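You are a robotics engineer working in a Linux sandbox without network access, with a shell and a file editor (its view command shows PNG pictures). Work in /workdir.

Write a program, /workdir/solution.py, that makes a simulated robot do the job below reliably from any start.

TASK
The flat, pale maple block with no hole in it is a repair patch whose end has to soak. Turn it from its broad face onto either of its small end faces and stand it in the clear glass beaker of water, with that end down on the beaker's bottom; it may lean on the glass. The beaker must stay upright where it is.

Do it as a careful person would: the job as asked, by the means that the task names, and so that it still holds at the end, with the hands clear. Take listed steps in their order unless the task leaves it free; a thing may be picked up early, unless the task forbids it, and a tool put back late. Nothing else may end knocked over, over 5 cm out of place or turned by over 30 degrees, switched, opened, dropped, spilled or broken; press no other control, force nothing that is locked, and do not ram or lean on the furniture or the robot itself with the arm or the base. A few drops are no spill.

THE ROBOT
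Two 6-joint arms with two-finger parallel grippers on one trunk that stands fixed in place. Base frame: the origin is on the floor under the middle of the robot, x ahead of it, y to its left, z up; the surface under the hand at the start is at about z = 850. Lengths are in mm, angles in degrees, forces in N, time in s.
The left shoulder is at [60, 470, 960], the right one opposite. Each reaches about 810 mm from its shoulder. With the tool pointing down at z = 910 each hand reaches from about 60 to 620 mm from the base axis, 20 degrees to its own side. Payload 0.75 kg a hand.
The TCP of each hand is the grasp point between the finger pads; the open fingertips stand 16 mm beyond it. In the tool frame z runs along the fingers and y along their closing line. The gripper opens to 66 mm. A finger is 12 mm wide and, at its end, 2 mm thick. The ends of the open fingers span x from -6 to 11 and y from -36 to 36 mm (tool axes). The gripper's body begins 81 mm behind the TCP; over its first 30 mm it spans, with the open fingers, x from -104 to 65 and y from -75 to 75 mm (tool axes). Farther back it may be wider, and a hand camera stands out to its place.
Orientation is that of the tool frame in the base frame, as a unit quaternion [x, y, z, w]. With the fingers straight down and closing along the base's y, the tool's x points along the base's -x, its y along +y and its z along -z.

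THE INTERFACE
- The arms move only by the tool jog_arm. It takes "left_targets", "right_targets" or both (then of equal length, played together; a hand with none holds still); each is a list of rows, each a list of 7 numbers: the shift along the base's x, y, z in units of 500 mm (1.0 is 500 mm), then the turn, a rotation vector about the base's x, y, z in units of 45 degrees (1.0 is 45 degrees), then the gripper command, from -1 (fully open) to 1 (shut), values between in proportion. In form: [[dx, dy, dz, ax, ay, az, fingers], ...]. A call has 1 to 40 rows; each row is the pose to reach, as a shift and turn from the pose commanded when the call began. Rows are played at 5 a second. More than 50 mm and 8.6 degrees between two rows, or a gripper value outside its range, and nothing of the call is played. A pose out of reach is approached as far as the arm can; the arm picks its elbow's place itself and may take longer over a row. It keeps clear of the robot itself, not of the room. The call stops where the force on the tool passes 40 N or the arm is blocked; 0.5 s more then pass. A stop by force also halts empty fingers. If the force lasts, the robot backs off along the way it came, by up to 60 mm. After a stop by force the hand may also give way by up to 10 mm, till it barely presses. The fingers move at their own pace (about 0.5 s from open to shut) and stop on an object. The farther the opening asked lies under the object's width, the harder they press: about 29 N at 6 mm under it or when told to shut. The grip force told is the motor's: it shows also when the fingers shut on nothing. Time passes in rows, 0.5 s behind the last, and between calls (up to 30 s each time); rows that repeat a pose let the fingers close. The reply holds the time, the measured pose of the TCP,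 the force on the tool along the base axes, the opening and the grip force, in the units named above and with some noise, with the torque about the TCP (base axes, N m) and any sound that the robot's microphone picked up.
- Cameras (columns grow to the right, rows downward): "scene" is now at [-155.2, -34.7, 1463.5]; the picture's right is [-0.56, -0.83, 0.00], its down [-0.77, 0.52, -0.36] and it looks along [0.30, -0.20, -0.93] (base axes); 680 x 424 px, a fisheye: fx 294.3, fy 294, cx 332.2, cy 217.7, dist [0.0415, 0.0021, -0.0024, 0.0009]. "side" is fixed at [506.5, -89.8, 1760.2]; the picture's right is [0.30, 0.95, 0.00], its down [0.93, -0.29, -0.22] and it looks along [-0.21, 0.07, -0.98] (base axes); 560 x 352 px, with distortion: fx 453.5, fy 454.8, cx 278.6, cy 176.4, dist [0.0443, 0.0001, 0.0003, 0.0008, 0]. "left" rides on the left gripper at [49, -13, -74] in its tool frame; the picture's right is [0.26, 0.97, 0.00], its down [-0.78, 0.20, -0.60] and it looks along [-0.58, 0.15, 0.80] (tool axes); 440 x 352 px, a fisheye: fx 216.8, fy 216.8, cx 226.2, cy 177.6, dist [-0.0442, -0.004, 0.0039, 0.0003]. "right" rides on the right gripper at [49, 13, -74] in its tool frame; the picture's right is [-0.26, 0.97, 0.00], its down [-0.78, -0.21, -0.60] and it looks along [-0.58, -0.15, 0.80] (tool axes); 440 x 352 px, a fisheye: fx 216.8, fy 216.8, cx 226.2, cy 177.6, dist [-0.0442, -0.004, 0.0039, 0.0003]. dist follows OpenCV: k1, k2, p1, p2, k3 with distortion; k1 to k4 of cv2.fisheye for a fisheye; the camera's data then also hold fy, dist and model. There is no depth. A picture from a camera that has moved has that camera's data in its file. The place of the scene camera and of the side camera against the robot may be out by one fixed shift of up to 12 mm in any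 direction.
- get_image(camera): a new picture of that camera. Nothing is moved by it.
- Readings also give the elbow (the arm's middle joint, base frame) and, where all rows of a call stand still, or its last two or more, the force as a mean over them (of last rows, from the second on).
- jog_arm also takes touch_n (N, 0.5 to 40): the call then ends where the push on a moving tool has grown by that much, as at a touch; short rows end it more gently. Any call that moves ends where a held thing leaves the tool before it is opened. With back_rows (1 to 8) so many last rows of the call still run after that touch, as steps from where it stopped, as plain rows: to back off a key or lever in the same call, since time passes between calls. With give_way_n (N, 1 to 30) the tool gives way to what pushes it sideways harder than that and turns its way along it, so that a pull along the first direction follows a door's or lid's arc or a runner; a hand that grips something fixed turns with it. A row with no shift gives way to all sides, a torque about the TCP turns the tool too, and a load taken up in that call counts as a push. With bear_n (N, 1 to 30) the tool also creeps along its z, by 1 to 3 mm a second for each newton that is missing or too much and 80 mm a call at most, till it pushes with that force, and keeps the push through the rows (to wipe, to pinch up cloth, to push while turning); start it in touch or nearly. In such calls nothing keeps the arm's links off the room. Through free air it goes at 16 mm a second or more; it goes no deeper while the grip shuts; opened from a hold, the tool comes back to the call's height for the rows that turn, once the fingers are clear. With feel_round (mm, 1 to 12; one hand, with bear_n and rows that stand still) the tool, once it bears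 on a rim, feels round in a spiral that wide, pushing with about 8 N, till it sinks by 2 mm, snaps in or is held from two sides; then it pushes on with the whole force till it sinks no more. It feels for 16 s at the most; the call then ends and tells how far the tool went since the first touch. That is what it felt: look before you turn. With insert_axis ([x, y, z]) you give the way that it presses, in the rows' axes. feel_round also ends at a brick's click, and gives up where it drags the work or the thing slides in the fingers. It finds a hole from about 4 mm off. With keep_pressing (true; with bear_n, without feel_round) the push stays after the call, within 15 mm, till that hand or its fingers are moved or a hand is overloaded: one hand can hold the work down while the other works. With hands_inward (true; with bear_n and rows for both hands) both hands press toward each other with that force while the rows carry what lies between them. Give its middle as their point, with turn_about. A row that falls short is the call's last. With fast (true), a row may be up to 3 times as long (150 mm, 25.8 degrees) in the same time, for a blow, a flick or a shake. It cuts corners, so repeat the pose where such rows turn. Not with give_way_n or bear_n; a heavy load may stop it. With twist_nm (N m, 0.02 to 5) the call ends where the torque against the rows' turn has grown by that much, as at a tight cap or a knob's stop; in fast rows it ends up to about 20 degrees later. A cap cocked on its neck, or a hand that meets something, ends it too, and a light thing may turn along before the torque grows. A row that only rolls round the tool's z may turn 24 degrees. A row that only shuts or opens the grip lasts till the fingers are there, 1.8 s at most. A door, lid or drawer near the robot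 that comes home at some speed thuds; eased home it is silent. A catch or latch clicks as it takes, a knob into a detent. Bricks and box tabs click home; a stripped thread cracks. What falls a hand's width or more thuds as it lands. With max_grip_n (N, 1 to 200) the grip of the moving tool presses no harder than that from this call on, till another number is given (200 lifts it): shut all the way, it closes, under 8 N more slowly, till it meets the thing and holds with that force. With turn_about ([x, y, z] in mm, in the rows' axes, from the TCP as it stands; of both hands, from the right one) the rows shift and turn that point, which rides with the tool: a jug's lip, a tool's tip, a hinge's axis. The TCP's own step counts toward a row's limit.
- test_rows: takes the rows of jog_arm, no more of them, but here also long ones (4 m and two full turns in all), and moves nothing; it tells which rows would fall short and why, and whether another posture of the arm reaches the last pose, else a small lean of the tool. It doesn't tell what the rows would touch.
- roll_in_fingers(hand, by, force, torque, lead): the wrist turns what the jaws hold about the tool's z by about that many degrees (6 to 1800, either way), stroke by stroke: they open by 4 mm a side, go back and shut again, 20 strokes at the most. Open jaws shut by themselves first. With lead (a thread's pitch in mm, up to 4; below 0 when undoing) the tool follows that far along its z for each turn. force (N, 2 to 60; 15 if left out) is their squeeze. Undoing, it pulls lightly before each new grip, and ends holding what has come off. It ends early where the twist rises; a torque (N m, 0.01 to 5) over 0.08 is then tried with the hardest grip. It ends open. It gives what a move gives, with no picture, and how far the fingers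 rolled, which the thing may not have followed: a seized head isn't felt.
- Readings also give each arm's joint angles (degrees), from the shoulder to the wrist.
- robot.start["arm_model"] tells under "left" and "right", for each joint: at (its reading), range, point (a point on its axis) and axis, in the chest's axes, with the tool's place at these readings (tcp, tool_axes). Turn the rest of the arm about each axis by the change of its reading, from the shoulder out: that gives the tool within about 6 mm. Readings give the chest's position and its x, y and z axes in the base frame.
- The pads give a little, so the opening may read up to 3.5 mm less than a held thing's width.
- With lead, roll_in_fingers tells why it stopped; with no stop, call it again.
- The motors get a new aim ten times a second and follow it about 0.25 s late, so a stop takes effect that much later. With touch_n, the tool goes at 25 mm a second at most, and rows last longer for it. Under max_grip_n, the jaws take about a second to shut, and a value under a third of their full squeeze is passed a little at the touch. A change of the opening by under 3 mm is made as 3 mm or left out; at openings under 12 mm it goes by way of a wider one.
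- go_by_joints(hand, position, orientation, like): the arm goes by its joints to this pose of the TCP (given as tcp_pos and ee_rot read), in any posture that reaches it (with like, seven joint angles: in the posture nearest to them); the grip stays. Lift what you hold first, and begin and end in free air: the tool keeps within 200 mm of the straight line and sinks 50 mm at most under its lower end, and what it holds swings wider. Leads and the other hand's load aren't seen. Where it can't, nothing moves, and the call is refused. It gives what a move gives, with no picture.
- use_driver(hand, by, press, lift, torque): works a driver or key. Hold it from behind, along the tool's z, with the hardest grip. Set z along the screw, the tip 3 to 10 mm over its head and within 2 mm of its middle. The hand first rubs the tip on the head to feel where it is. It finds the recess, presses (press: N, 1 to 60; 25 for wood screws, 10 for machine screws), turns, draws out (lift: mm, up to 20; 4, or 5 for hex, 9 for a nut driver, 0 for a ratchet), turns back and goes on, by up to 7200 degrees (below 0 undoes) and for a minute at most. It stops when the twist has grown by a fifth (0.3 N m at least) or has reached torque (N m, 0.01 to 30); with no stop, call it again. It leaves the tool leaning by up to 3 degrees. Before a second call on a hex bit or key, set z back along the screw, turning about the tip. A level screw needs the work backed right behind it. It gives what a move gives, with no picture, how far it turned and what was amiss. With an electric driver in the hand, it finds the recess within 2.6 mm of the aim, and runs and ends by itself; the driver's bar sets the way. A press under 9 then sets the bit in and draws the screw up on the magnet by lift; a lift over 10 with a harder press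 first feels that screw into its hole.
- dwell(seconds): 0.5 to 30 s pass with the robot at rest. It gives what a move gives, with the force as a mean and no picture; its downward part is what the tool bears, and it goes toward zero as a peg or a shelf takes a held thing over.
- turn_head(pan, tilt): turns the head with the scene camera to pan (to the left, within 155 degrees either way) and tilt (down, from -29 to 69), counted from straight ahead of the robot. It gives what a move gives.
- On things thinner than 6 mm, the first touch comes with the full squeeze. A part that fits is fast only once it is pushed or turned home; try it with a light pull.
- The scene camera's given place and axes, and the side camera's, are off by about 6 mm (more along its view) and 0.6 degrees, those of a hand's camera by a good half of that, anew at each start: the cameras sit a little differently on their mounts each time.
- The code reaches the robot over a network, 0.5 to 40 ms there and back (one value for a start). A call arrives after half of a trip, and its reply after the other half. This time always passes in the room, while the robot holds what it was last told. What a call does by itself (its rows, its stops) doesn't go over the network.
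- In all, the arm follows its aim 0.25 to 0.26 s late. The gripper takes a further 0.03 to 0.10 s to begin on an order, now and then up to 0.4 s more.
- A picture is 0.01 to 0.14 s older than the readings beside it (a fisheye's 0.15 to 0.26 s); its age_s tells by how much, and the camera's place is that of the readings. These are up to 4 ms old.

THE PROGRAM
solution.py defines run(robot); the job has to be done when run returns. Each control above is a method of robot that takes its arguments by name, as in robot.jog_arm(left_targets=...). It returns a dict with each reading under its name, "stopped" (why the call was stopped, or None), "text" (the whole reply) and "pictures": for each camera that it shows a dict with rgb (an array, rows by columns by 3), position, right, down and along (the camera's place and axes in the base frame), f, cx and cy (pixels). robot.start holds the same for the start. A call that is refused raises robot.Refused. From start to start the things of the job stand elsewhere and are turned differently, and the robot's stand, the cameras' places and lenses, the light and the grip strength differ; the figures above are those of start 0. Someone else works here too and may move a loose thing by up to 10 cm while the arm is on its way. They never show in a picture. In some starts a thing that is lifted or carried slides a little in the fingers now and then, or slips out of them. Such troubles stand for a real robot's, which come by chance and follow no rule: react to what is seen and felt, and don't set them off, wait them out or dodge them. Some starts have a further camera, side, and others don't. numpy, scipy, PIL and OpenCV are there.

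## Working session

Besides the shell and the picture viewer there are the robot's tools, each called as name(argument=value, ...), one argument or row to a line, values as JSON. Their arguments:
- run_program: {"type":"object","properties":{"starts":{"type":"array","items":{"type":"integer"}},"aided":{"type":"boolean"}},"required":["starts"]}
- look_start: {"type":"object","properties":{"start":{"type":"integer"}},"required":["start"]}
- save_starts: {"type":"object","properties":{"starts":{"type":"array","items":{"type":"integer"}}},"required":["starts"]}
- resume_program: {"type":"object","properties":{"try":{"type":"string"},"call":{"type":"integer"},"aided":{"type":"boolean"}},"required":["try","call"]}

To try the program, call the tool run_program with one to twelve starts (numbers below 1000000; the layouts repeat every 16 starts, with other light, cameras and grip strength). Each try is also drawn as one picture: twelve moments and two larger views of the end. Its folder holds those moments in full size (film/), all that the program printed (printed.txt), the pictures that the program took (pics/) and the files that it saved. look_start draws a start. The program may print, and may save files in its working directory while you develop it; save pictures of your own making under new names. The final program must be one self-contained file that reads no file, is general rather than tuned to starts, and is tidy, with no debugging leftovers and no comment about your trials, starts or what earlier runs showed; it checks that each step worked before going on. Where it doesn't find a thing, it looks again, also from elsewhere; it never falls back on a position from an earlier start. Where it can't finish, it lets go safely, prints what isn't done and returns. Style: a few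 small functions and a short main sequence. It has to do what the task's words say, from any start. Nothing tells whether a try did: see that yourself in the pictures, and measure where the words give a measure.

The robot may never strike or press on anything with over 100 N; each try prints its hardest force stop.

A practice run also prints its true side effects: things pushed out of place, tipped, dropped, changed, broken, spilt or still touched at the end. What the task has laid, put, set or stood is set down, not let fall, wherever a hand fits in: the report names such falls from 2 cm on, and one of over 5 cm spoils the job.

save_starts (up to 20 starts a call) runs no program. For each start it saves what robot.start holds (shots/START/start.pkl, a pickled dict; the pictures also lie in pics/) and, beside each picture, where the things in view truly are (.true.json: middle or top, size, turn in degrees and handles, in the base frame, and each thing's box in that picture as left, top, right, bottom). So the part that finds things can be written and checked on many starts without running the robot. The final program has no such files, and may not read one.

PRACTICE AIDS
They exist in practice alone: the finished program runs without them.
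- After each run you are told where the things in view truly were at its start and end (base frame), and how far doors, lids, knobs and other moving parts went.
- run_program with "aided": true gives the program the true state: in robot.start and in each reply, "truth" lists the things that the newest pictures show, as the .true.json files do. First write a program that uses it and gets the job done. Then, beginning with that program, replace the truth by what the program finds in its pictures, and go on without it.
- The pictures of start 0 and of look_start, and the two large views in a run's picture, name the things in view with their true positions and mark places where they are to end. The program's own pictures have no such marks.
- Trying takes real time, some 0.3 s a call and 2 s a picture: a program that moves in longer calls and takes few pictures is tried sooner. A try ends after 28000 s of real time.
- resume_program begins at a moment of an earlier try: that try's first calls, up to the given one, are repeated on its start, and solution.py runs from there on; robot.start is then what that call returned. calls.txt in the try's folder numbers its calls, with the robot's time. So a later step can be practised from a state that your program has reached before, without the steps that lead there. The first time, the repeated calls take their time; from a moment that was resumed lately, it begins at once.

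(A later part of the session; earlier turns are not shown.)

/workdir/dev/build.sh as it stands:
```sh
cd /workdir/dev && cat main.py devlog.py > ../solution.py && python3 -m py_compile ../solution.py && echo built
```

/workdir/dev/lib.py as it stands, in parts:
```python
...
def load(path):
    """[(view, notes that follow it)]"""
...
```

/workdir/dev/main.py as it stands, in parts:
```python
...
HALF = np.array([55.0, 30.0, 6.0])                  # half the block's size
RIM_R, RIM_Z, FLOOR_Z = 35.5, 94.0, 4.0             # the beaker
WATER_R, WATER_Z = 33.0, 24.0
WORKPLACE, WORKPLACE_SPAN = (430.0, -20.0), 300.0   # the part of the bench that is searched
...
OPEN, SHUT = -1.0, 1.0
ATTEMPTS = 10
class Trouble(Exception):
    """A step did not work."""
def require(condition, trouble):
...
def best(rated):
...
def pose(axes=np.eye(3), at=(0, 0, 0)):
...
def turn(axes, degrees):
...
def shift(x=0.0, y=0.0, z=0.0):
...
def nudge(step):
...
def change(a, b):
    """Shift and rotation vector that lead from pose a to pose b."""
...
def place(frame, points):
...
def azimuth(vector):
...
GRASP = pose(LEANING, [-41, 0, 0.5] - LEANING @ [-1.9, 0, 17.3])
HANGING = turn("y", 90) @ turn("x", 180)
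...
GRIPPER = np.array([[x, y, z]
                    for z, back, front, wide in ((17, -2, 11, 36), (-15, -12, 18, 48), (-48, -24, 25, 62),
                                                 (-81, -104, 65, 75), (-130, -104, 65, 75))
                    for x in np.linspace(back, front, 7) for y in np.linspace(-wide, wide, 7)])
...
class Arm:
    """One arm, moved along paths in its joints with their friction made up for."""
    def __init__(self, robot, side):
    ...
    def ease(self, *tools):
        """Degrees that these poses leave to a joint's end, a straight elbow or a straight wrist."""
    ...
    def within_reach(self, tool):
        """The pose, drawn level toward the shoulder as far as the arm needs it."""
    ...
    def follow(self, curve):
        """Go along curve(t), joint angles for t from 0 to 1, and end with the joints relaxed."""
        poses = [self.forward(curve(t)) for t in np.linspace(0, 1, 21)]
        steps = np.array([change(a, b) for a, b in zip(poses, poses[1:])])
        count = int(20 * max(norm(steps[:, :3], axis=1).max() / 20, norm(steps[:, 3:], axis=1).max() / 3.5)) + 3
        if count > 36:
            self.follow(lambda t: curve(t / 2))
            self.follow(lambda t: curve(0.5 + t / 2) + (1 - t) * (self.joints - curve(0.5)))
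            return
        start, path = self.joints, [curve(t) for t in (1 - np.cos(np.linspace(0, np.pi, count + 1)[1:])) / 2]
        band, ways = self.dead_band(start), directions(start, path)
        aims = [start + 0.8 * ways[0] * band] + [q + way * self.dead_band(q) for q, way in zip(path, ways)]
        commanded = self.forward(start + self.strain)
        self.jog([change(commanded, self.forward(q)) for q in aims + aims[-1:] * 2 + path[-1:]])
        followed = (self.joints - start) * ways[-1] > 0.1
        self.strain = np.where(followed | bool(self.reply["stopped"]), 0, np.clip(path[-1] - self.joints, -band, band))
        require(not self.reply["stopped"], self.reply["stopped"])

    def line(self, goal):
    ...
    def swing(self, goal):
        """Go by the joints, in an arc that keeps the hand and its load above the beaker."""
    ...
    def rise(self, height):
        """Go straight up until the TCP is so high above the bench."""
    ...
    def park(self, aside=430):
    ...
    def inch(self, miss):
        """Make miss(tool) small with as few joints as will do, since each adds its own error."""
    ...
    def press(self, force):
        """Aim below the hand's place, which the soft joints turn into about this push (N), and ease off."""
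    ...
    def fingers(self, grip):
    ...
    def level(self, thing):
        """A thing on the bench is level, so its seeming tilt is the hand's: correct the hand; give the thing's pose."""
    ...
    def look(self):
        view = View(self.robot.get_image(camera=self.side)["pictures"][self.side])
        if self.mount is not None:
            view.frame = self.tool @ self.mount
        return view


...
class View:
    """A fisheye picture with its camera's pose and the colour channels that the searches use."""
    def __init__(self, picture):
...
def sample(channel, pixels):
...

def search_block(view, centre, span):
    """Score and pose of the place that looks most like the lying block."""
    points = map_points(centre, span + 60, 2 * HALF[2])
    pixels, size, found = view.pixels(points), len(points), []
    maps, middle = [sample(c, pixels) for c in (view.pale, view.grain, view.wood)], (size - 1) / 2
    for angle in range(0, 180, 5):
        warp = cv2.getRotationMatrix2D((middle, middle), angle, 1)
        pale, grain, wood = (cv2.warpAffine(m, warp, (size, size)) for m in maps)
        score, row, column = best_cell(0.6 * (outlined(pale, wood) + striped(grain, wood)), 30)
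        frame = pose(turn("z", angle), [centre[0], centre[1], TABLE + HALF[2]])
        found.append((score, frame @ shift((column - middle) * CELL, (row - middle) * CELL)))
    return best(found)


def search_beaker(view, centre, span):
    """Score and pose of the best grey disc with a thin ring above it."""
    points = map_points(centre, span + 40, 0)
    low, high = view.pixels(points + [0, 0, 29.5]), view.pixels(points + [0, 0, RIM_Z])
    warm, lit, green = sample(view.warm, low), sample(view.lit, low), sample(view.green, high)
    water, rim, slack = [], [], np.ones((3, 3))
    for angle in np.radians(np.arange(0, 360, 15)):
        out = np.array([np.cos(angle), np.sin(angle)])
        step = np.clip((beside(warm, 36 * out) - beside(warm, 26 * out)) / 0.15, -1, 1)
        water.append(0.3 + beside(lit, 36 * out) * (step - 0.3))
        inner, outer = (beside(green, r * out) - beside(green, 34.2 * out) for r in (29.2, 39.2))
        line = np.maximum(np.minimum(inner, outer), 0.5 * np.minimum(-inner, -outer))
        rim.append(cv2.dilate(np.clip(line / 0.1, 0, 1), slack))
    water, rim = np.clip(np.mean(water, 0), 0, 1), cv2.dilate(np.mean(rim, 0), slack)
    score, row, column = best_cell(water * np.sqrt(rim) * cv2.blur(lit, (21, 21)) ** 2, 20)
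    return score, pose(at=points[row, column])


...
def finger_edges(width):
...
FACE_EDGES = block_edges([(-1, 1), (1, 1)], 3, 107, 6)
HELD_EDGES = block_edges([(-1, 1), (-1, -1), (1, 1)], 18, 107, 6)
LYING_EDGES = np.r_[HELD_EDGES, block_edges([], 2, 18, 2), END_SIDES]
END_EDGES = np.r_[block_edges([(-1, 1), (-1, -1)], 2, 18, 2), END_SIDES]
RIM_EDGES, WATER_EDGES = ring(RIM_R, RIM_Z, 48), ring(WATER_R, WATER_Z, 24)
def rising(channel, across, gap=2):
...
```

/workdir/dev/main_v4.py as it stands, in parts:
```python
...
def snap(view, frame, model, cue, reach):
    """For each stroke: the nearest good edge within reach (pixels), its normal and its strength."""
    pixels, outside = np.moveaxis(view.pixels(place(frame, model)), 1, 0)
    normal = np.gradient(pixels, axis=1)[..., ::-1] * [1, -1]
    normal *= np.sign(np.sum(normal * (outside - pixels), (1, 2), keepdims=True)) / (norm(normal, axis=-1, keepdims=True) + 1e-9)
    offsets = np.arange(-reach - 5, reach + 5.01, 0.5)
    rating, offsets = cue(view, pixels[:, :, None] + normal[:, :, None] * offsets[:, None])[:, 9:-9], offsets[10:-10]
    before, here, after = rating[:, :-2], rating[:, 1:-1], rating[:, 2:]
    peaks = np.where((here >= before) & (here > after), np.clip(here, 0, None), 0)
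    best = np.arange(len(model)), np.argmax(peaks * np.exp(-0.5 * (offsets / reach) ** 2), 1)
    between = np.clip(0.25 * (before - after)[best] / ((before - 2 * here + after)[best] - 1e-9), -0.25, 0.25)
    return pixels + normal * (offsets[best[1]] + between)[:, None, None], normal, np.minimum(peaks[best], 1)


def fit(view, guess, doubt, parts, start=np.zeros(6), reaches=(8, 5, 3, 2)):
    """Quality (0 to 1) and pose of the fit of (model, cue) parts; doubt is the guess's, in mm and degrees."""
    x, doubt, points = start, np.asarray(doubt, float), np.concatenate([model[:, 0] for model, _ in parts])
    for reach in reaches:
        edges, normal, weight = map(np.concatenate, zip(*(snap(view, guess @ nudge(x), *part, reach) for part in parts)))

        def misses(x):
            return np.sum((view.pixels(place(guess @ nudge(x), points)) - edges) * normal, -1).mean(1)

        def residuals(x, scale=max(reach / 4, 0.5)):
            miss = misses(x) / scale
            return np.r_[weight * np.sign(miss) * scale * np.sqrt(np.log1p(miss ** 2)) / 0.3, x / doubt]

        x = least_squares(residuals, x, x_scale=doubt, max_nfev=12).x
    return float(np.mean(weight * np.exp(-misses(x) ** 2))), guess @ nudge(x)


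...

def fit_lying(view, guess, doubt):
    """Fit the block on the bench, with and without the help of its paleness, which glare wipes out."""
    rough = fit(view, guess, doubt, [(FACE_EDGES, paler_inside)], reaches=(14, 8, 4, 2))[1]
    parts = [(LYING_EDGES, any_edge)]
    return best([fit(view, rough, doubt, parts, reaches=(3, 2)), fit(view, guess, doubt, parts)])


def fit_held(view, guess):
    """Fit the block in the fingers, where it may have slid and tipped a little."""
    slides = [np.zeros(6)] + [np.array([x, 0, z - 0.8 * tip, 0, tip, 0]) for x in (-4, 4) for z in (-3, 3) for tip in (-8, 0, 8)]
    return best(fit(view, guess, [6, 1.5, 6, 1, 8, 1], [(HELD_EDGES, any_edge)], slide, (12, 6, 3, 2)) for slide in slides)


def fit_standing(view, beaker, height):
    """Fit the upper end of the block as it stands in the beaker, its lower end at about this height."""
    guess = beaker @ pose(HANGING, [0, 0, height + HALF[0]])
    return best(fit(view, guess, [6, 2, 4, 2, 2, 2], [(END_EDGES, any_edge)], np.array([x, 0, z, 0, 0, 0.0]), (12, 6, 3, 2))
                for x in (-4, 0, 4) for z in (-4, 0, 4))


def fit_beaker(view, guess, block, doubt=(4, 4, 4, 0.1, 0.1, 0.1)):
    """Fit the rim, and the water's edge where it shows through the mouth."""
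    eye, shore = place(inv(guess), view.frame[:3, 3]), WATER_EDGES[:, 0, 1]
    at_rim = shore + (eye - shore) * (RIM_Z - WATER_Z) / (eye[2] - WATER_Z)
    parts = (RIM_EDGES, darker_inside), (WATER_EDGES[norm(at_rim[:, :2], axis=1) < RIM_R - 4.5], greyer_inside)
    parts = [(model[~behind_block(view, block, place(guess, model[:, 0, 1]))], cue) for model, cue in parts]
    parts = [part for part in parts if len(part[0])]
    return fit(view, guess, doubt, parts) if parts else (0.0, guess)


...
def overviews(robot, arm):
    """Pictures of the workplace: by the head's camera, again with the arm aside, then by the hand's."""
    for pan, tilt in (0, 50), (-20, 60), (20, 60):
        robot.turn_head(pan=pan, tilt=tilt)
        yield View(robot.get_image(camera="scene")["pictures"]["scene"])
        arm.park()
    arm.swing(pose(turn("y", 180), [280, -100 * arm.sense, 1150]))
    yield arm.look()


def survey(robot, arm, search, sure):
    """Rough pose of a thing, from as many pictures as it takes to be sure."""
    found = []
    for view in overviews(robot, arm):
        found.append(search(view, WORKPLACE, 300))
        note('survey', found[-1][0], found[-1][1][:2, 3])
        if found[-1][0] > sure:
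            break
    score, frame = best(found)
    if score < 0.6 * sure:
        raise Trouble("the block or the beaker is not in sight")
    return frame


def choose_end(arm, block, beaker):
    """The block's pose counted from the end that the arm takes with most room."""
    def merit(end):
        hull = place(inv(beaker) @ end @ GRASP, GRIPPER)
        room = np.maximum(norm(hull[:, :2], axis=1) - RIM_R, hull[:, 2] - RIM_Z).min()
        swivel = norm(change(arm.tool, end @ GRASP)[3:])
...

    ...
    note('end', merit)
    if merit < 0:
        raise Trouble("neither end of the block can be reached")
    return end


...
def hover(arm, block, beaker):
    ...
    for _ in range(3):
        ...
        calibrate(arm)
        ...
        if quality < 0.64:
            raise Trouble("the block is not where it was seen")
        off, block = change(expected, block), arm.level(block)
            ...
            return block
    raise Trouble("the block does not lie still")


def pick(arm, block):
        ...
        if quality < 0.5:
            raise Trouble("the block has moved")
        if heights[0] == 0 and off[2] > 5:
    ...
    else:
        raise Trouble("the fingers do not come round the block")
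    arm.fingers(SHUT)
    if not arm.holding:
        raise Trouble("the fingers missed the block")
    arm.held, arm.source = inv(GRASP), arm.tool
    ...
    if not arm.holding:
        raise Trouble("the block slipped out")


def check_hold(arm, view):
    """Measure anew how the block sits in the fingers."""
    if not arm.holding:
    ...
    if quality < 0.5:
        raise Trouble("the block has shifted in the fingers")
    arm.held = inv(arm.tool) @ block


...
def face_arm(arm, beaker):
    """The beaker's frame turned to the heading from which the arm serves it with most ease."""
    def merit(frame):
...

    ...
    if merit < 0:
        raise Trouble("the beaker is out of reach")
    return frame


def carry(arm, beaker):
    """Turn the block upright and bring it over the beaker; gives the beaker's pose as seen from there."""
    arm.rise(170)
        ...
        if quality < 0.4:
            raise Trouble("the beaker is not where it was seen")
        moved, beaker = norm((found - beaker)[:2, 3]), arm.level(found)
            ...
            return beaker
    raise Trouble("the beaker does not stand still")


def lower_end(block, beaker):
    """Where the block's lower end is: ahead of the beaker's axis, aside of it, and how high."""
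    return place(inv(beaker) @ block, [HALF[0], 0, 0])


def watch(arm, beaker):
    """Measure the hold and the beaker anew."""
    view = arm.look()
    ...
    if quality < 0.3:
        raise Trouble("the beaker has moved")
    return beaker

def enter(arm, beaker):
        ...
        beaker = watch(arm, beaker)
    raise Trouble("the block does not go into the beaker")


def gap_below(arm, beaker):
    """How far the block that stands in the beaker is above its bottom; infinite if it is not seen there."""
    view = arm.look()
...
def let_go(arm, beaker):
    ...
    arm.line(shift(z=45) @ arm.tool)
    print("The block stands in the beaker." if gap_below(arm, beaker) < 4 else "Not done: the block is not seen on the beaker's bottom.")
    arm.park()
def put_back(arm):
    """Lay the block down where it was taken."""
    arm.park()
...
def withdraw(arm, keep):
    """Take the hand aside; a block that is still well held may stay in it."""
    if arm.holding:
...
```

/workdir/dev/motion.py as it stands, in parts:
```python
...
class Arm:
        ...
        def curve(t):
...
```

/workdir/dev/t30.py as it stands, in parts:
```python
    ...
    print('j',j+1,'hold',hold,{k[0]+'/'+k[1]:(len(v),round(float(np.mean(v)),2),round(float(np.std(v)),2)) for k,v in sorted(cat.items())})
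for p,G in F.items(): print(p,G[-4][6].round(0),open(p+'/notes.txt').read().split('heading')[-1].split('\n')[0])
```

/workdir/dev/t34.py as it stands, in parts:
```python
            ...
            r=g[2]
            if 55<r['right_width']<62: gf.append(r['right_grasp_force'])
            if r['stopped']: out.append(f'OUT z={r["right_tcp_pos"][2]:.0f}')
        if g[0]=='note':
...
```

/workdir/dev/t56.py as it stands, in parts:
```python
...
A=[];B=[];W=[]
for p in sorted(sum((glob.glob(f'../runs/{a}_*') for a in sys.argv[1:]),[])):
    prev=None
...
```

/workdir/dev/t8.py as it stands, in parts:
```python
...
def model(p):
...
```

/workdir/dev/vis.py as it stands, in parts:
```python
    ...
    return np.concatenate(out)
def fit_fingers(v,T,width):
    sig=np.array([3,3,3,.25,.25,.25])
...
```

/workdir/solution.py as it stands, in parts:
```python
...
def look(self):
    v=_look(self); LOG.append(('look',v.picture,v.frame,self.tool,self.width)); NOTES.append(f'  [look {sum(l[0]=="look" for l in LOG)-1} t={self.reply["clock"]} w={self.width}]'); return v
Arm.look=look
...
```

```bash
cd /workdir/dev; python3 - <<'E'
s=open('main.py').read()
s=s.replace("""            self.follow(lambda t: curve(0.5 + t / 2) + (1 - t) * (self.joints - curve(0.5)))
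            return
""","""            lag = self.joints - curve(0.5)
            self.follow(lambda t: curve(0.5 + t / 2) + (1 - t) * lag)
            return
""")
open('main.py','w').write(s)
E
cat >> main.py <<'E'
def darker_inside(view, across):
    return np.tanh(rising(view.rgb, across)[..., 1] / 50)


def black_inside(view, across):
    return rising(view.rgb, across)[..., 0] / 200


def greyer_inside(view, across):
    return np.tanh(rising(view.warm, across) / 0.1)


def paler_inside(view, across):
    wood = sample(view.wood, across).mean(1)
    edge = 0.25 * rising(view.pale, across, 6) - rising(view.pale, across)
    return np.tanh(edge / 0.03) * np.roll(wood, 4, 1) * (1 + np.roll(wood, -4, 1)) / 2 + edge


def any_edge(view, across):
    return np.tanh(np.hypot(norm(rising(view.rgb, across), axis=-1) / 45, rising(view.pale, across) / 0.04))


def snap(view, frame, model, cue, reach):
    """For each stroke: the nearest good edge within reach (pixels), its normal and its strength."""
    pixels, outside = np.moveaxis(view.pixels(place(frame, model)), 1, 0)
    normal = np.gradient(pixels, axis=1)[..., ::-1] * [1, -1]
    normal *= np.sign(np.sum(normal * (outside - pixels), (1, 2), keepdims=True))
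    normal /= norm(normal, axis=-1, keepdims=True) + 1e-9
    offsets = np.arange(-reach - 5, reach + 5.01, 0.5)
    rating = cue(view, pixels[:, :, None] + normal[:, :, None] * offsets[:, None])
    offsets, before, here, after = offsets[10:-10], rating[:, 9:-11], rating[:, 10:-10], rating[:, 11:-9]
    peaks = np.where((here >= before) & (here > after), np.clip(here, 0, None), 0)
    chosen = np.arange(len(model)), np.argmax(peaks * np.exp(-0.5 * (offsets / reach) ** 2), 1)
    between = np.clip(0.25 * (before - after)[chosen] / ((before - 2 * here + after)[chosen] - 1e-9), -0.25, 0.25)
    return pixels + normal * (offsets[chosen[1]] + between)[:, None, None], normal, np.minimum(peaks[chosen], 1)


def fit(view, guess, doubt, parts, start=(0, 0, 0, 0, 0, 0), reaches=(8, 5, 3, 2)):
    """Quality (0 to 1) and pose of the fit of (model, cue) parts; doubt is the guess's, in mm and degrees."""
    def misses(step):
        return np.sum((view.pixels(place(guess @ nudge(step), points)) - edges) * normal, -1).mean(1)

    def residuals(step, scale):
        miss = misses(step) / scale
        return np.r_[weight * np.sign(miss) * scale * np.sqrt(np.log1p(miss ** 2)) / 0.3, step / doubt]

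    points, found = np.concatenate([model[:, 0] for model, _ in parts]), np.array(start, float)
    for reach in reaches:
        snapped = [snap(view, guess @ nudge(found), model, cue, reach) for model, cue in parts]
        edges, normal, weight = map(np.concatenate, zip(*snapped))
        found = least_squares(residuals, found, x_scale=doubt, max_nfev=12, args=[max(reach / 4, 0.5)]).x
    return float(np.mean(weight * np.exp(-misses(found) ** 2))), guess @ nudge(found)


def fit_widely(view, guess, doubt, parts, starts):
    return best(fit(view, guess, doubt, parts, start, (12, 6, 3, 2)) for start in starts)


def fit_fingers(view, tool, width):
    starts = [(x, y, 0, 0, 0, 0) for x in (-3, 3) for y in (-4, 4)]
    return fit_widely(view, tool, [3, 3, 3, 0.25, 0.25, 0.25], [(finger_edges(width), black_inside)], starts)


def fit_lying(view, guess, doubt):
    """Fit the block on the bench, with and without the help of its paleness, which glare wipes out."""
    rough = fit(view, guess, doubt, [(FACE_EDGES, paler_inside)], reaches=(14, 8, 4, 2))[1]
    parts = [(LYING_EDGES, any_edge)]
    return best([fit(view, rough, doubt, parts, reaches=(3, 2)), fit(view, guess, doubt, parts)])


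def fit_held(view, guess):
    """Fit the block in the fingers, where it may have slid and tipped a little."""
    slides = [(x, 0, z - 0.8 * tip, 0, tip, 0) for x in (-4, 4) for z in (-3, 3) for tip in (-8, 0, 8)]
    return fit_widely(view, guess, [6, 1.5, 6, 1, 8, 1], [(HELD_EDGES, any_edge)], [np.zeros(6)] + slides)


def fit_standing(view, guess):
    """Fit the upper end of the block as it stands in the beaker."""
    starts = [(x, 0, z, 0, 0, 0) for x in (-4, 0, 4) for z in (-4, 0, 4)]
    return fit_widely(view, guess, [6, 2, 4, 2, 2, 2], [(END_EDGES, any_edge)], starts)


def behind_block(view, block, points):
    eye = place(inv(block), view.frame[:3, 3])
    rays = place(inv(block), points) - eye
    near, far = np.sort([(-HALF - 1.5 - eye) / rays, (HALF + 1.5 - eye) / rays], 0)
    return near.max(-1) < np.minimum(far.min(-1), 1)


def fit_beaker(view, guess, block, doubt=(4, 4, 4, 0.1, 0.1, 0.1)):
    """Fit the rim, and the water's edge where it shows through the mouth."""
    eye, shore = place(inv(guess), view.frame[:3, 3]), WATER_EDGES[:, 0, 1]
    at_rim = shore + (eye - shore) * (RIM_Z - WATER_Z) / (eye[2] - WATER_Z)
    parts = (RIM_EDGES, darker_inside), (WATER_EDGES[norm(at_rim[:, :2], axis=1) < RIM_R - 4.5], greyer_inside)
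    parts = [(model[~behind_block(view, block, place(guess, model[:, 0, 1]))], cue) for model, cue in parts]
    parts = [(model, cue) for model, cue in parts if len(model)]
    return fit(view, guess, doubt, parts) if parts else (0.0, guess)


# ---------------------------------------------------------------- finding and taking the block

def overviews(arm):
    """Pictures of the workplace: by the head's camera, again with the arm aside, then by the hand's."""
    for pan, tilt in (0, 50), (-20, 60), (20, 60):
        arm.robot.turn_head(pan=pan, tilt=tilt)
        yield View(arm.robot.get_image(camera="scene")["pictures"]["scene"])
        arm.park()
    arm.park(aside=100)
    yield arm.look()


def survey(arm, name, search, sure):
    """Rough pose of a thing, from as many pictures as it takes to be sure."""
    found = []
    for view in overviews(arm):
        found.append(search(view, WORKPLACE, WORKPLACE_SPAN))
        if found[-1][0] > sure:
            break
    score, frame = best(found)
    require(score > 0.6 * sure, f"the {name} is not in sight")
    return frame


def choose_end(arm, block, beaker):
    """The block's pose counted from the end that the arm takes with most room."""
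    def rate(end):
        hull = place(inv(beaker) @ end @ GRASP, GRIPPER)
        room = np.maximum(norm(hull[:, :2], axis=1) - RIM_R, hull[:, 2] - RIM_Z).min()
        swivel = norm(change(arm.tool, end @ GRASP)[3:])
        return min(arm.ease(end @ GRASP, end @ shift(z=60) @ GRASP), room, 25) + (180 - swivel) / 30, end

    merit, end = best([rate(block), rate(block @ pose(turn("z", 180)))])
    require(merit > 0, "neither end of the block can be reached")
    return end


def calibrate(arm):
    """Find how the hand's camera sits, from the open fingers in its picture."""
    view = arm.look()
    quality, tool = fit_fingers(view, arm.tool, arm.width)
    require(quality > 0.2, "the fingers are not seen")
    arm.mount = inv(tool) @ view.frame


def hover(arm, block, beaker):
    """Come over the block and find it with the hand's camera."""
    for _ in range(3):
        expected = choose_end(arm, block, beaker)
        arm.swing(arm.within_reach(expected @ shift(x=-25, z=130) @ GRASP))
        calibrate(arm)
        view = arm.look()
        guess = search_block(view, expected[:3, 3], 140)[1]
        guess = guess @ pose(turn("z", 180 * (guess[:3, 0] @ expected[:3, 0] < 0)))
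        quality, block = fit_lying(view, guess, [10, 10, 15, 3, 3, 4])
        require(quality > 0.64, "the block is not where it was seen")
        off, block = change(expected, block), arm.level(block)
        if norm(off[:2]) < 45 and abs(off[5]) < 25:
            return block
    raise Trouble("the block does not lie still")


def descend(arm, block):
    """Lower the open fingers round the block's end, looking at every step."""
    heights = [60, 30, 14, 0]
    for _ in range(12):
        goal = shift(z=heights[0]) @ GRASP
        arm.line(block @ goal)
        quality, block = fit_lying(arm.look(), block, [4, 4, 4, 1, 1, 1.5])
        require(quality > 0.5, "the block has moved")
        off = change(goal, inv(block) @ arm.tool)[:3]
        if heights[0] == 0 and off[2] > 5:      # a finger has landed on the block
            heights.insert(0, 14)
        elif heights[0] > 14 or np.all(np.abs(off) < ([4, 1.8, 4] if heights[0] else [2.5, 3, 1.5])):
            heights.pop(0)
        if not heights:
            return
    raise Trouble("the fingers do not come round the block")


def pick(arm, beaker):
    descend(arm, hover(arm, survey(arm, "block", search_block, 0.7), beaker))
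    arm.fingers(SHUT)
    require(arm.holding, "the fingers missed the block")
    arm.held, arm.source = inv(GRASP), arm.tool


def check_hold(arm, view):
    """Measure anew how the block sits in the fingers."""
    require(arm.holding, "the block slipped out")
    quality, block = fit_held(view, arm.block)
    require(quality > 0.5, "the block has shifted in the fingers")
    arm.held = inv(arm.tool) @ block


# ---------------------------------------------------------------- standing it in the beaker

def upright(beaker, height, swung=0):
    """The block's pose on the beaker's axis, its lower end so high."""
    return beaker @ pose(turn("y", -swung) @ HANGING, [0, 0, height + 2 * HALF[0]]) @ shift(HALF[0])


def hanging(arm, beaker, height):
    return upright(beaker, height) @ inv(arm.held)


def peeking(arm, beaker):
    """The tool pose that holds the block above the beaker, its end swung out of the camera's way."""
    return upright(beaker, RIM_Z + 45, swung=16) @ inv(arm.held)


def lower_end(block, beaker):
    """Where the block's lower end is: ahead of the beaker's axis, aside of it, and how high."""
    return place(inv(beaker) @ block, [HALF[0], 0, 0])


def face_arm(arm, beaker):
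    """The beaker's frame turned to the heading from which the arm serves it with most ease."""
    def rate(frame):
        poses = peeking(arm, frame), hanging(arm, frame, RIM_Z + 25), hanging(arm, frame, 0)
        return min(arm.ease(*poses), 30) + (180 - norm(change(arm.tool, poses[1])[3:])) / 30, frame

    straight = azimuth(beaker[:3, 3] - arm.shoulder) - azimuth(beaker[:3, 0])
    merit, frame = best(rate(beaker @ pose(turn("z", straight + angle))) for angle in range(-50, 51, 5))
    require(merit > 0, "the beaker is out of reach")
    return frame


def carry(arm, beaker):
    """Turn the block upright and bring it over the beaker; gives the beaker's pose as seen from there."""
    arm.rise(170)
    for _ in range(3):
        beaker = face_arm(arm, beaker)
        arm.swing(peeking(arm, beaker))
        view = arm.look()
        check_hold(arm, view)
        guess = search_beaker(view, beaker[:3, 3], 140)[1] @ pose(beaker[:3, :3])
        quality, found = fit_beaker(view, guess, arm.block, [10, 10, 15, 3, 3, 0.1])
        require(quality > 0.4, "the beaker is not where it was seen")
        moved, beaker = norm((found - beaker)[:2, 3]), arm.level(found)
        if moved < 50:
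            return beaker
    raise Trouble("the beaker does not stand still")


def watch(arm, beaker):
    """Measure the hold and the beaker anew."""
    view = arm.look()
    check_hold(arm, view)
    quality, beaker = fit_beaker(view, beaker, arm.block)
    require(quality > 0.3, "the beaker has moved")
    return beaker


def trim(arm, beaker):
    """One small move: up off the rim, over to the middle of the mouth, or, once it is there, down into it."""
    ahead, aside, height = lower_end(arm.block, beaker)
    overhang = np.hypot(abs(ahead) + HALF[2], abs(aside) + HALF[1]) - norm(HALF[1:])
    goal = RIM_Z + 16 if height < RIM_Z + 2 else height if overhang > 0.8 else RIM_Z - 13
    arm.inch(lambda tool: (lower_end(tool @ arm.held, beaker) - [0, 0, goal]) * [0.35, 1, 0.2])


def enter(arm, beaker):
    """Line the block's end up with the mouth and put it in; come anew from above where trimming does not help."""
    for step in range(48):
        if step % 12 == 0 or abs(lower_end(arm.block, beaker)[0]) > 4.5:
            arm.line(hanging(arm, beaker, RIM_Z + 25))
            beaker = watch(arm, beaker)
            arm.line(hanging(arm, beaker, RIM_Z + 9))
        else:
            trim(arm, beaker)
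        beaker = watch(arm, beaker)
        if lower_end(arm.block, beaker)[2] < RIM_Z - 4:
            return beaker
    raise Trouble("the block does not go into the beaker")


def gap_below(arm, beaker):
    """How far the block that stands in the beaker is above its bottom; infinite if it is not seen there."""
    view = arm.look()
    beaker_seen, beaker = fit_beaker(view, beaker, upright(beaker, FLOOR_Z))
    block_seen, block = fit_standing(view, upright(beaker, FLOOR_Z + 2))
    top = place(inv(beaker) @ block, [-HALF[0], 0, 0])[2]
    return top - 2 * HALF[0] - FLOOR_Z if beaker_seen > 0.25 and block_seen > 0.55 else np.inf


def seat(arm, beaker):
    """Let the block down and press it onto the beaker's bottom, where it fits snugly."""
    try:
        for height in 55, 25, FLOOR_Z + 1:
            arm.line(hanging(arm, beaker, height))
            quality, seen = fit_beaker(arm.look(), beaker, arm.block)
            beaker = seen if quality > 0.3 else beaker
        for force in 15, 22:
            arm.press(force)
            if gap_below(arm, beaker) < 2:
                break
    except Trouble:
        if arm.holding:     # else it has slipped down into the beaker
            raise
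    return beaker


def let_go(arm, beaker):
    """Open the hand and lift it off; tells whether the block is then seen on the beaker's bottom."""
    arm.fingers(OPEN)
    arm.line(shift(z=45) @ arm.tool)
    return gap_below(arm, beaker) < 4


# ---------------------------------------------------------------- the job

def put_back(arm):
    """Lay the block down where it was taken."""
    arm.park()
    arm.swing(arm.within_reach(shift(z=130) @ arm.source))
    arm.line(shift(z=20) @ arm.source)
    arm.line(arm.source)
    arm.fingers(OPEN)


def withdraw(arm, keep):
    """Take the hand aside; a block that is still well held may stay in it."""
    if arm.holding:
        arm.rise(230)
        if not keep or fit_held(arm.look(), arm.block)[0] < 0.5:
            put_back(arm)
    else:
        arm.fingers(OPEN)
    arm.park()


def put_in(arm, attempt):
    """One attempt from wherever things are, up to the seated block; gives the beaker's pose."""
    if attempt:
        withdraw(arm, keep=attempt % 3 > 0)
    beaker = survey(arm, "beaker", search_beaker, 0.5)
    if not arm.holding:
        pick(arm, beaker)
    return seat(arm, enter(arm, carry(arm, beaker)))


def tried(step, *arguments):
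    """What the step gives, or None after telling what went wrong."""
    try:
        return step(*arguments)
    except Trouble as trouble:
        print(f"Trouble: {trouble}.")
        return None


def run(robot):
    arm = Arm(robot, "right")
    tried(Arm(robot, "left").park)
    for attempt in range(ATTEMPTS):
        beaker = tried(put_in, arm, attempt)
        if beaker is not None:
            stands = tried(let_go, arm, beaker)
            tried(arm.park)
            print("The block stands in the beaker." if stands else "Not done: the block is not seen on the bottom.")
            return
    tried(withdraw, arm, False)
    print("Not done: the block is not in the beaker.")
E
cp devlog.py devlog_v1.py; cat > devlog.py <<'E'


# ---- development logging
import pickle, traceback, sys as _sys
np.set_printoptions(precision=1, suppress=True, linewidth=170)
LOG=[]; NOTES=[]
def fmt(a):
    if isinstance(a,np.ndarray) and a.shape==(4,4): return str(np.r_[a[:3,3],Rotation.from_matrix(a[:3,:3]).as_euler('xyz',degrees=True)])
    if isinstance(a,(float,np.floating)): return f'{a:.2f}'
    return str(a)
def note(*a):
    NOTES.append(' '.join(fmt(x) for x in a)); LOG.append(('note',[str(x) if isinstance(x,Exception) else x for x in a]))
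ARM=[]
def _wrap(name,after):
    f=globals()[name]
    def g(*a,**k):
        r=f(*a,**k)
        if ARM: after(_sys._getframe(1),ARM[0],r,*a)
        return r
    globals()[name]=g
def _lying(fr,arm,r,*a):
    if fr.f_code.co_name=='hover': note('hover',0,r[0],r[1])
    else: note('pick',fr.f_locals['heights'][0],r[0],change(fr.f_locals['goal'],inv(r[1])@arm.tool))
def _beaker(fr,arm,r,*a):
    n=fr.f_code.co_name;q,K=r;b=inv(K)@arm.block
    if n=='carry': note('peek',0,q,K)
    else: note({'watch':'insert','seat':'lower','gap_below':'rim'}.get(n,n),q,place(b,[55,0,0]),b[:2,0]*57.3,K[:2,2]*57.3,place(K,[0,0,94]),arm.reply[arm.side+'_force'])
_wrap('search_block',lambda fr,arm,r,*a:note('search_block',r[0],r[1][:2,3]))
_wrap('search_beaker',lambda fr,arm,r,*a:note('search_beaker',r[0],r[1][:2,3]))
_wrap('fit_fingers',lambda fr,arm,r,*a:note('fingers',r[0],change(np.eye(4),inv(arm.tool)@r[1])))
_wrap('fit_lying',_lying);_wrap('fit_beaker',_beaker)
_wrap('fit_held',lambda fr,arm,r,*a:note('held',r[0],change(np.eye(4),GRASP@inv(arm.tool)@r[1])))
_wrap('fit_standing',lambda fr,arm,r,*a:note('standing',r[0]))
_wrap('gap_below',lambda fr,arm,r,*a:note('gap',r))
_wrap('trim',lambda fr,arm,r,*a:note('step'))
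_look=Arm.look
def look(self):
    v=_look(self); LOG.append(('look',v.picture,v.frame,self.tool,self.width)); NOTES.append(f'  [look {sum(l[0]=="look" for l in LOG)-1} t={self.reply["clock"]} w={self.width}]'); return v
Arm.look=look
_jog=Arm.jog
def jog(self,*a,**k):
    if self.side=='right': ARM[:]=[self]
    _jog(self,*a,**k); LOG.append(('jog',self.side,{k:v for k,v in self.reply.items() if k!='pictures'}))
    if self.reply['stopped']: NOTES.append('STOP '+self.reply['text'])
Arm.jog=jog
_init=Arm.__init__
def init(self,robot,side):
    _init(self,robot,side)
    if side=='right' and hasattr(robot,'jog_arm'): ARM[:]=[self]
Arm.__init__=init
_tinit=Trouble.__init__
def tinit(self,*a):
    Exception.__init__(self,*a)
    if ARM: note('trouble',str(a[0]),ARM[0].reply['clock'],ARM[0].tool[:3,3])
Trouble.__init__=tinit
_run=run
def run(robot):
    try: _run(robot)
    except Exception: NOTES.append(traceback.format_exc()); print(NOTES[-1][-500:])
    finally:
        pickle.dump(LOG,open('log.pkl','wb')); open('notes.txt','w').write('\n'.join(NOTES)+'\n')
E
sh build.sh; awk 'length>120{print FILENAME": "FNR": "length}' main.py; python3 -m pyflakes main.py; wc -l main.py
cat > t57.py <<'E'
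import pickle,numpy as np
A={};B={};exec(open('main_v4.py').read()+'\nnote=lambda *a:None',A);exec(open('main.py').read(),B)
for g in pickle.load(open('../runs/025_start57/log.pkl','rb')):
    if g[0]=='look': last=g
    if g[0]=='note' and g[1][0] in('hover','peek','insert'):
        r=[]
        for M in(A,B):
            v=M['View'](last[1]);v.frame=last[2];blk=last[3]@np.linalg.inv(M['GRASP'])
            if g[1][0]=='hover': r.append([M['fit_lying'](v,g[1][3]@M['shift'](2,2),[4,4,4,1,1,1.5]),M['search_block'](v,g[1][3][:3,3],140)])
            elif g[1][0]=='peek': r.append([M['fit_beaker'](v,g[1][3]@M['shift'](2,2),blk),M['search_beaker'](v,g[1][3][:3,3],140)])
            else: r.append([M['fit_held'](v,blk)])
        print(g[1][0],[(round(a[0]-b[0],5),np.abs(a[1]-b[1]).max().round(5)) for a,b in zip(*r)])
E
python3 t57.py
```

```text
built
784 main.py
hover [(2e-05, np.float64(0.00033)), (0.0, np.float64(0.0))]
peek [(0.00015, np.float64(0.0021)), (0.0, np.float64(0.0))]
insert [(2e-05, np.float64(0.03876))]
insert [(-5e-05, np.float64(5e-05))]
insert [(6e-05, np.float64(0.00086))]
insert [(-0.0, np.float64(0.0))]
python3.13: No module named pyflakes
```

```bash
cd /workdir/dev; cat > hook1.py <<'E'

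# ---- temporary hooks: wrong beaker place, forced failures after entering
_survey=survey;_enter=enter;CNT=[0,0]
def survey(arm,name,search,sure):
    f=_survey(arm,name,search,sure)
    if name=='beaker':
        CNT[0]+=1;a=CNT[0]*2.1
        if CNT[0]<4: f=shift(95*np.cos(a),95*np.sin(a))@f
    return f
def enter(arm,beaker):
    b=_enter(arm,beaker);CNT[1]+=1
    if CNT[1]<4: raise Trouble('forced')
    return b
E
cat main.py devlog.py hook1.py > ../solution.py
```

```text
(no output)
```

run_program(
  starts=[48,51,52,54,63,60],
)

```text
start 48: the program ran to its end; ended at 343 s after 162 calls; force stops 0; side effects: none; picture: runs/026_start48/film.png
truly, at the start (base frame, mm): maple repair patch middle [368.0, -114.0, 856.0], turned -30.0 degrees; lab beaker middle [530.0, -28.0, 897.0], turned 76.0 degrees
truly, at the end (base frame, mm): maple repair patch middle [523.0, -28.0, 909.0], turned -99.0 degrees; lab beaker middle [523.0, -30.0, 897.0], turned 77.0 degrees
Trouble: the beaker is not where it was seen.
Trouble: the beaker is not where it was seen.
Trouble: forced.
Trouble: forced.
Trouble: forced.
The block stands in the beaker.

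start 51: the program ran to its end; ended at 426 s after 221 calls; force stops 0; side effects: none; picture: runs/026_start51/film.png
truly, at the start (base frame, mm): maple repair patch middle [414.0, -118.0, 856.0], turned -42.0 degrees; lab beaker middle [446.0, 165.0, 897.0], turned -77.0 degrees
truly, at the end (base frame, mm): maple repair patch middle [440.0, 156.0, 909.0], turned 72.0 degrees; lab beaker middle [440.0, 159.0, 897.0], turned -69.0 degrees
Trouble: the beaker is out of reach.
Trouble: the beaker is not where it was seen.
Trouble: the beaker is out of reach.
Trouble: forced.
Trouble: forced.
Trouble: forced.
The block stands in the beaker.

start 52: the program ran to its end; ended at 342 s after 167 calls; force stops 0; side effects: none; picture: runs/026_start52/film.png
truly, at the start (base frame, mm): maple repair patch middle [433.0, -62.0, 856.0], turned -157.0 degrees; lab beaker middle [308.0, 73.0, 897.0], turned 177.0 degrees
truly, at the end (base frame, mm): maple repair patch middle [327.0, -278.0, 880.0], turned -119.0 degrees; lab beaker middle [307.0, 72.0, 897.0], turned 179.0 degrees
Trouble: the beaker is not where it was seen.
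Trouble: the beaker is not where it was seen.
Trouble: forced.
Trouble: stopped in row 9 (right hand): the held thing left the tool; the commanded pose is now the measured one.
Trouble: forced.
Trouble: forced.
Trouble: stopped in row 20 (right hand): the held thing left the tool; the commanded pose is now the measured one.
Trouble: the block is not where it was seen.
Trouble: the block is not where it was seen.
Trouble: the block is not where it was seen.
Not done: the block is not in the beaker.

start 54: the program ran to its end; ended at 390 s after 196 calls; force stops 0; side effects: none; picture: runs/026_start54/film.png
truly, at the start (base frame, mm): maple repair patch middle [530.0, -62.0, 856.0], turned 30.0 degrees; lab beaker middle [349.0, -8.0, 897.0], turned 21.0 degrees
truly, at the end (base frame, mm): maple repair patch middle [351.0, -9.0, 909.0], turned 28.0 degrees; lab beaker middle [349.0, -8.0, 897.0], turned 21.0 degrees
Trouble: stopped in row 8 (right hand): the held thing left the tool; the commanded pose is now the measured one.
Trouble: the beaker is not where it was seen.
Trouble: stopped in row 7 (right hand): the held thing left the tool; the commanded pose is now the measured one.
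Trouble: the block is not where it was seen.
Trouble: the block is not where it was seen.
Trouble: the block is not where it was seen.
Trouble: the block is not where it was seen.
Trouble: the block is not where it was seen.
Trouble: the block is not where it was seen.
Trouble: the block is not where it was seen.
Not done: the block is not in the beaker.

start 63: the program ran to its end; ended at 326 s after 154 calls; force stops 0; side effects: none; picture: runs/026_start63/film.png
truly, at the start (base frame, mm): maple repair patch middle [266.0, -105.0, 856.0], turned -105.0 degrees; lab beaker middle [372.0, 132.0, 897.0], turned -122.0 degrees
truly, at the end (base frame, mm): maple repair patch middle [371.0, 121.0, 909.0], turned -92.0 degrees; lab beaker middle [372.0, 124.0, 897.0], turned -132.0 degrees
Trouble: stopped in row 10 (right hand): the held thing left the tool; the commanded pose is now the measured one.
Trouble: forced.
Trouble: forced.
Trouble: forced.
The block stands in the beaker.

start 60: the program ran to its end; ended at 625 s after 383 calls; force stops 0; side effects: none; picture: runs/026_start60/film.png
truly, at the start (base frame, mm): maple repair patch middle [353.0, -69.0, 856.0], turned 174.0 degrees; lab beaker middle [493.0, 127.0, 897.0], turned 28.0 degrees
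truly, at the end (base frame, mm): maple repair patch middle [498.0, 126.0, 909.0], turned -161.0 degrees; lab beaker middle [495.0, 124.0, 897.0], turned 22.0 degrees
Trouble: the beaker is out of reach.
Trouble: forced.
Trouble: the beaker is out of reach.
Trouble: the block has moved.
Trouble: forced.
Trouble: forced.
The block stands in the beaker.
```

```bash
cd /workdir/dev; sh build.sh; for s in 52 54; do echo == $s; grep -n -B7 -A1 "^STOP" ../runs/026_start$s/notes.txt | grep -v look | cut -c1-140; grep "^trouble\|^search_block\|^hover" ../runs/026_start$s/notes.txt | cut -c1-150 | tail -14; done
```

```text
built
== 52
44-held 0.84 [13.5 -0.6  1.9  0.2 -2.2 -0.4]
45-insert 0.60 [ -0.   -0.1 106.3] [0.1 0.2] [-0.  0.] [303.6  70.4 950.6] [-3.0, -4.9, -2.9]
46-step
48-held 0.87 [13.5 -0.6  2.   0.2 -2.2 -0.3]
49-insert 0.57 [-0.1  0.2 82.2] [-1.5  1.3] [-0.1  0. ] [303.9  71.4 951. ] [8.6, 8.2, 0.8]
50-trouble forced 99.60 [ 307.9   58.5 1056.7]
51:STOP clock: 105.1
52-left_tcp_pos: [280.7, 431.3, 1155.0]
--
144-held 0.90 [  8.2   0.  -13.8   0.4  12.7   0.5]
145-insert 0.52 [ -0.8  -0.4 100.4] [-1.2 -0.5] [0.2 0.1] [302.9  65.2 946.9] [-1.8, -3.1, -2.5]
146-step
148-held 0.86 [  7.6   0.5 -13.4   0.8  12.8   1.2]
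149-insert 0.52 [-1.  -0.5 78.8] [-1.9  0.1] [0.2 0.1] [303.6  66.3 949.9] [2.4, 2.9, -0.9]
150-trouble forced 223.40 [ 311.7   55.7 1052. ]
151:STOP clock: 231.2
152-left_tcp_pos: [280.7, 431.3, 1155.0]
search_block 0.51 [ 342.8 -294.7]
search_block 0.50 [ 354.6 -284.6]
search_block 0.56 [ 347.9 -298.2]
search_block 0.55 [ 345.8 -317.8]
search_block 0.40 [ 321.5 -240.8]
hover 0 0.42 [ 313.7 -232.5  847.4   -1.9   -0.3   64.2]
trouble the block is not where it was seen 296.40 [ 308.3 -364.9 1008.8]
search_block 0.53 [ 342.8 -294.7]
search_block 0.56 [ 342.3 -290.3]
search_block 0.55 [ 344.  -297.3]
search_block 0.54 [ 345.8 -317.8]
search_block 0.38 [ 255.3 -311.5]
hover 0 0.43 [ 256.2 -322.2  887.     1.7   -7.8   65. ]
trouble the block is not where it was seen 331.30 [ 314.7 -362.8 1008.8]
== 54
11-pick 30 0.77 [-1.  -1.9 -0.2 -0.2 -1.4 -0.2]
13-pick 14 0.76 [ 0.2  1.5 -0.8  0.1 -0.2 -0.1]
15-pick 0 0.73 [-3.8 -0.4  0.9  0.1  0.7  0.3]
17-pick 0 0.68 [ 2.2  1.6 -0.6 -0.  -0.7 -0.5]
18:STOP clock: 28.4
19-left_tcp_pos: [278.5, 430.6, 1155.3]
--
71-peek 0 0.74 [319.1 -13.5 850.2   6.1   0.2 103.3]
73-held 0.89 [10.  -0.3 -2.8 -0.2  4.5 -0.6]
74-insert 0.69 [ -0.6   5.9 123.1] [-0.2  0.4] [-0.  0.] [348.4  -6.7 939.1] [-3.5, -2.7, -4.5]
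76-held 0.90 [10.1 -0.2 -2.8 -0.2  4.5 -0.7]
77-insert 0.66 [ -0.7   0.3 104.7] [0.1 0.1] [-0.  0.] [347.3  -5.8 940. ] [-1.2, 1.4, -2.1]
78:STOP clock: 111.0
79-left_tcp_pos: [278.6, 430.6, 1155.1]
search_block 0.50 [185.4 -16.7]
search_block 0.50 [207. 116.]
search_block 0.48 [179.1 118.4]
search_block 0.45 [332.1 217.4]
search_block 0.58 [300.8  97.3]
hover 0 0.50 [311.3 104.8 837.7   3.7  -0.5  67.9]
trouble the block is not where it was seen 340.80 [ 177.3  -95.  1004.2]
search_block 0.48 [208.  16.]
search_block 0.50 [185.1 117.9]
search_block 0.51 [202. 136.]
search_block 0.49 [ 435.9 -124.6]
search_block 0.50 [299.9 268. ]
hover 0 0.53 [305.2 293.2 810.6  19.6  -6.1  84.7]
trouble the block is not where it was seen 377.30 [200.6  57.9 994.6]
```

View /workdir/runs/026_start52/film.png

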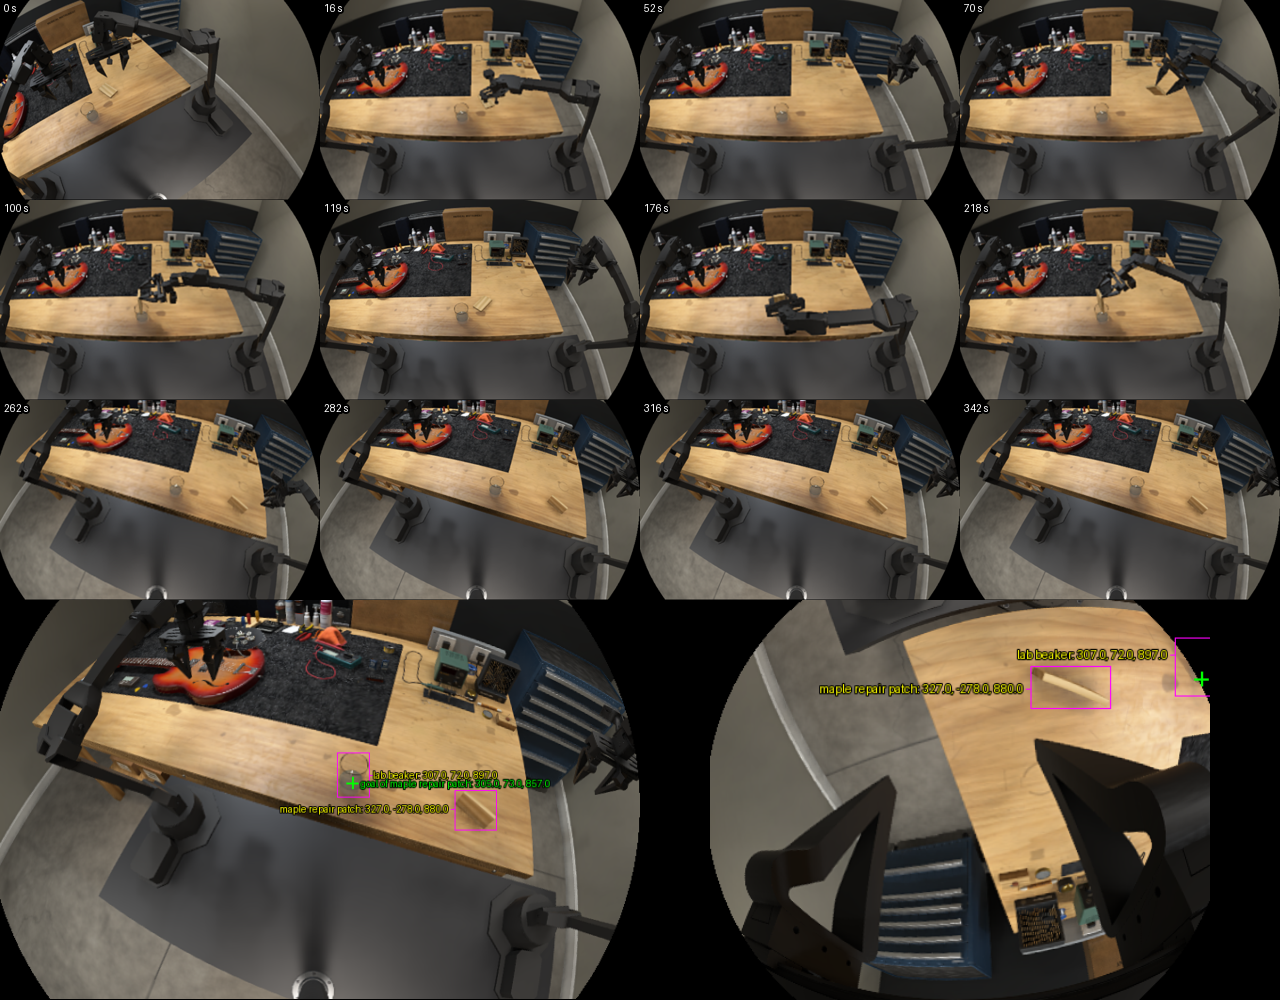

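```bash
cd /workdir/dev; cat > t58.py <<'E'
exec(open('lib.py').read())
np.set_printoptions(precision=0)
for p in sorted(sum((glob.glob(f'../runs/{a}_*') for a in sys.argv[1:]),[])):
    out=[];t=0;last=None;t0=0;dist=0;pos=None;hold=False
    for g in pickle.load(open(p+'/log.pkl','rb')):
        if g[0]=='jog' and g[1]=='right':
            r=g[2];t=r['clock'];h=abs(r['right_width']-59)<3.5;P=np.array(r['right_tcp_pos'])
            if h and not hold: out.append('GRIP');t0=t;dist=0;last=np.zeros(6)
            if hold: dist+=norm(P-pos)
            if hold and not h: out.append(f'{"OUT" if r["stopped"] else "open"}@{t-t0:.0f}s/{dist:.0f}mm')
            hold=h;pos=P
        if g[0]=='note' and g[1][0]=='held' and g[1][1]>.5 and last is not None:
            h=g[1][2]
            if norm((h-last)[[0,2,4]])>4.2: out.append(f'{t-t0:.0f}s/{dist:.0f}mm:{h[[0,2,4]]}'.replace('.',''))
            last=h
    if len(out)>2: print(p[8:],' '.join(out))
E
python3 t58.py 016 020 025 026
```

```text
016_start24 GRIP OUT@5s/114mm GRIP OUT@2s/25mm GRIP open@46s/562mm
016_start25 GRIP 18s/426mm:[ 0 -2  4] open@68s/598mm
016_start26 GRIP OUT@3s/27mm GRIP OUT@2s/26mm GRIP open@44s/534mm
016_start29 GRIP 18s/434mm:[6 0 1] open@48s/582mm
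016_start31 GRIP 18s/437mm:[ 0 -3  5] open@58s/606mm
016_start34 GRIP 18s/504mm:[10  1 -2] open@48s/663mm
025_start111 GRIP OUT@2s/27mm GRIP OUT@5s/121mm GRIP open@50s/660mm
025_start123 GRIP OUT@2s/27mm GRIP open@42s/671mm
025_start40 GRIP OUT@4s/86mm GRIP open@47s/608mm
025_start54 GRIP 17s/331mm:[-2 -3  3] open@39s/477mm
025_start57 GRIP 18s/449mm:[ 7 -2  2] open@42s/587mm
025_start85 GRIP 17s/484mm:[ 9 -5  4] open@39s/621mm
026_start48 GRIP open@113s/3490mm GRIP open@153s/2762mm
026_start51 GRIP open@54s/2147mm GRIP open@181s/4635mm GRIP open@87s/743mm
026_start52 GRIP 40s/1473mm:[ 9  3 -2] 64s/2409mm:[14  2 -2] OUT@81s/2629mm GRIP 15s/424mm:[-1 -6  6] 18s/441mm:[ 6 -4  2] 64s/1577mm:[  7 -15  14] OUT@89s/1972mm
026_start54 GRIP OUT@3s/111mm GRIP 15s/349mm:[ 0 -1  5] 39s/1163mm:[10 -3  5] OUT@51s/1311mm
026_start60 GRIP open@143s/2692mm GRIP 15s/553mm:[-9  1 -2] 18s/577mm:[ 2 -1  1] open@210s/3277mm GRIP 15s/547mm:[-9  0 -2] 18s/574mm:[ 2 -1  1] open@106s/852mm
026_start63 GRIP OUT@3s/155mm GRIP 16s/487mm:[ 6 -8  8] 64s/1919mm:[  5 -13  14] 72s/2046mm:[ 11 -14  13] open@108s/3111mm GRIP 16s/569mm:[ 5 -0  3] open@107s/2048mm
```

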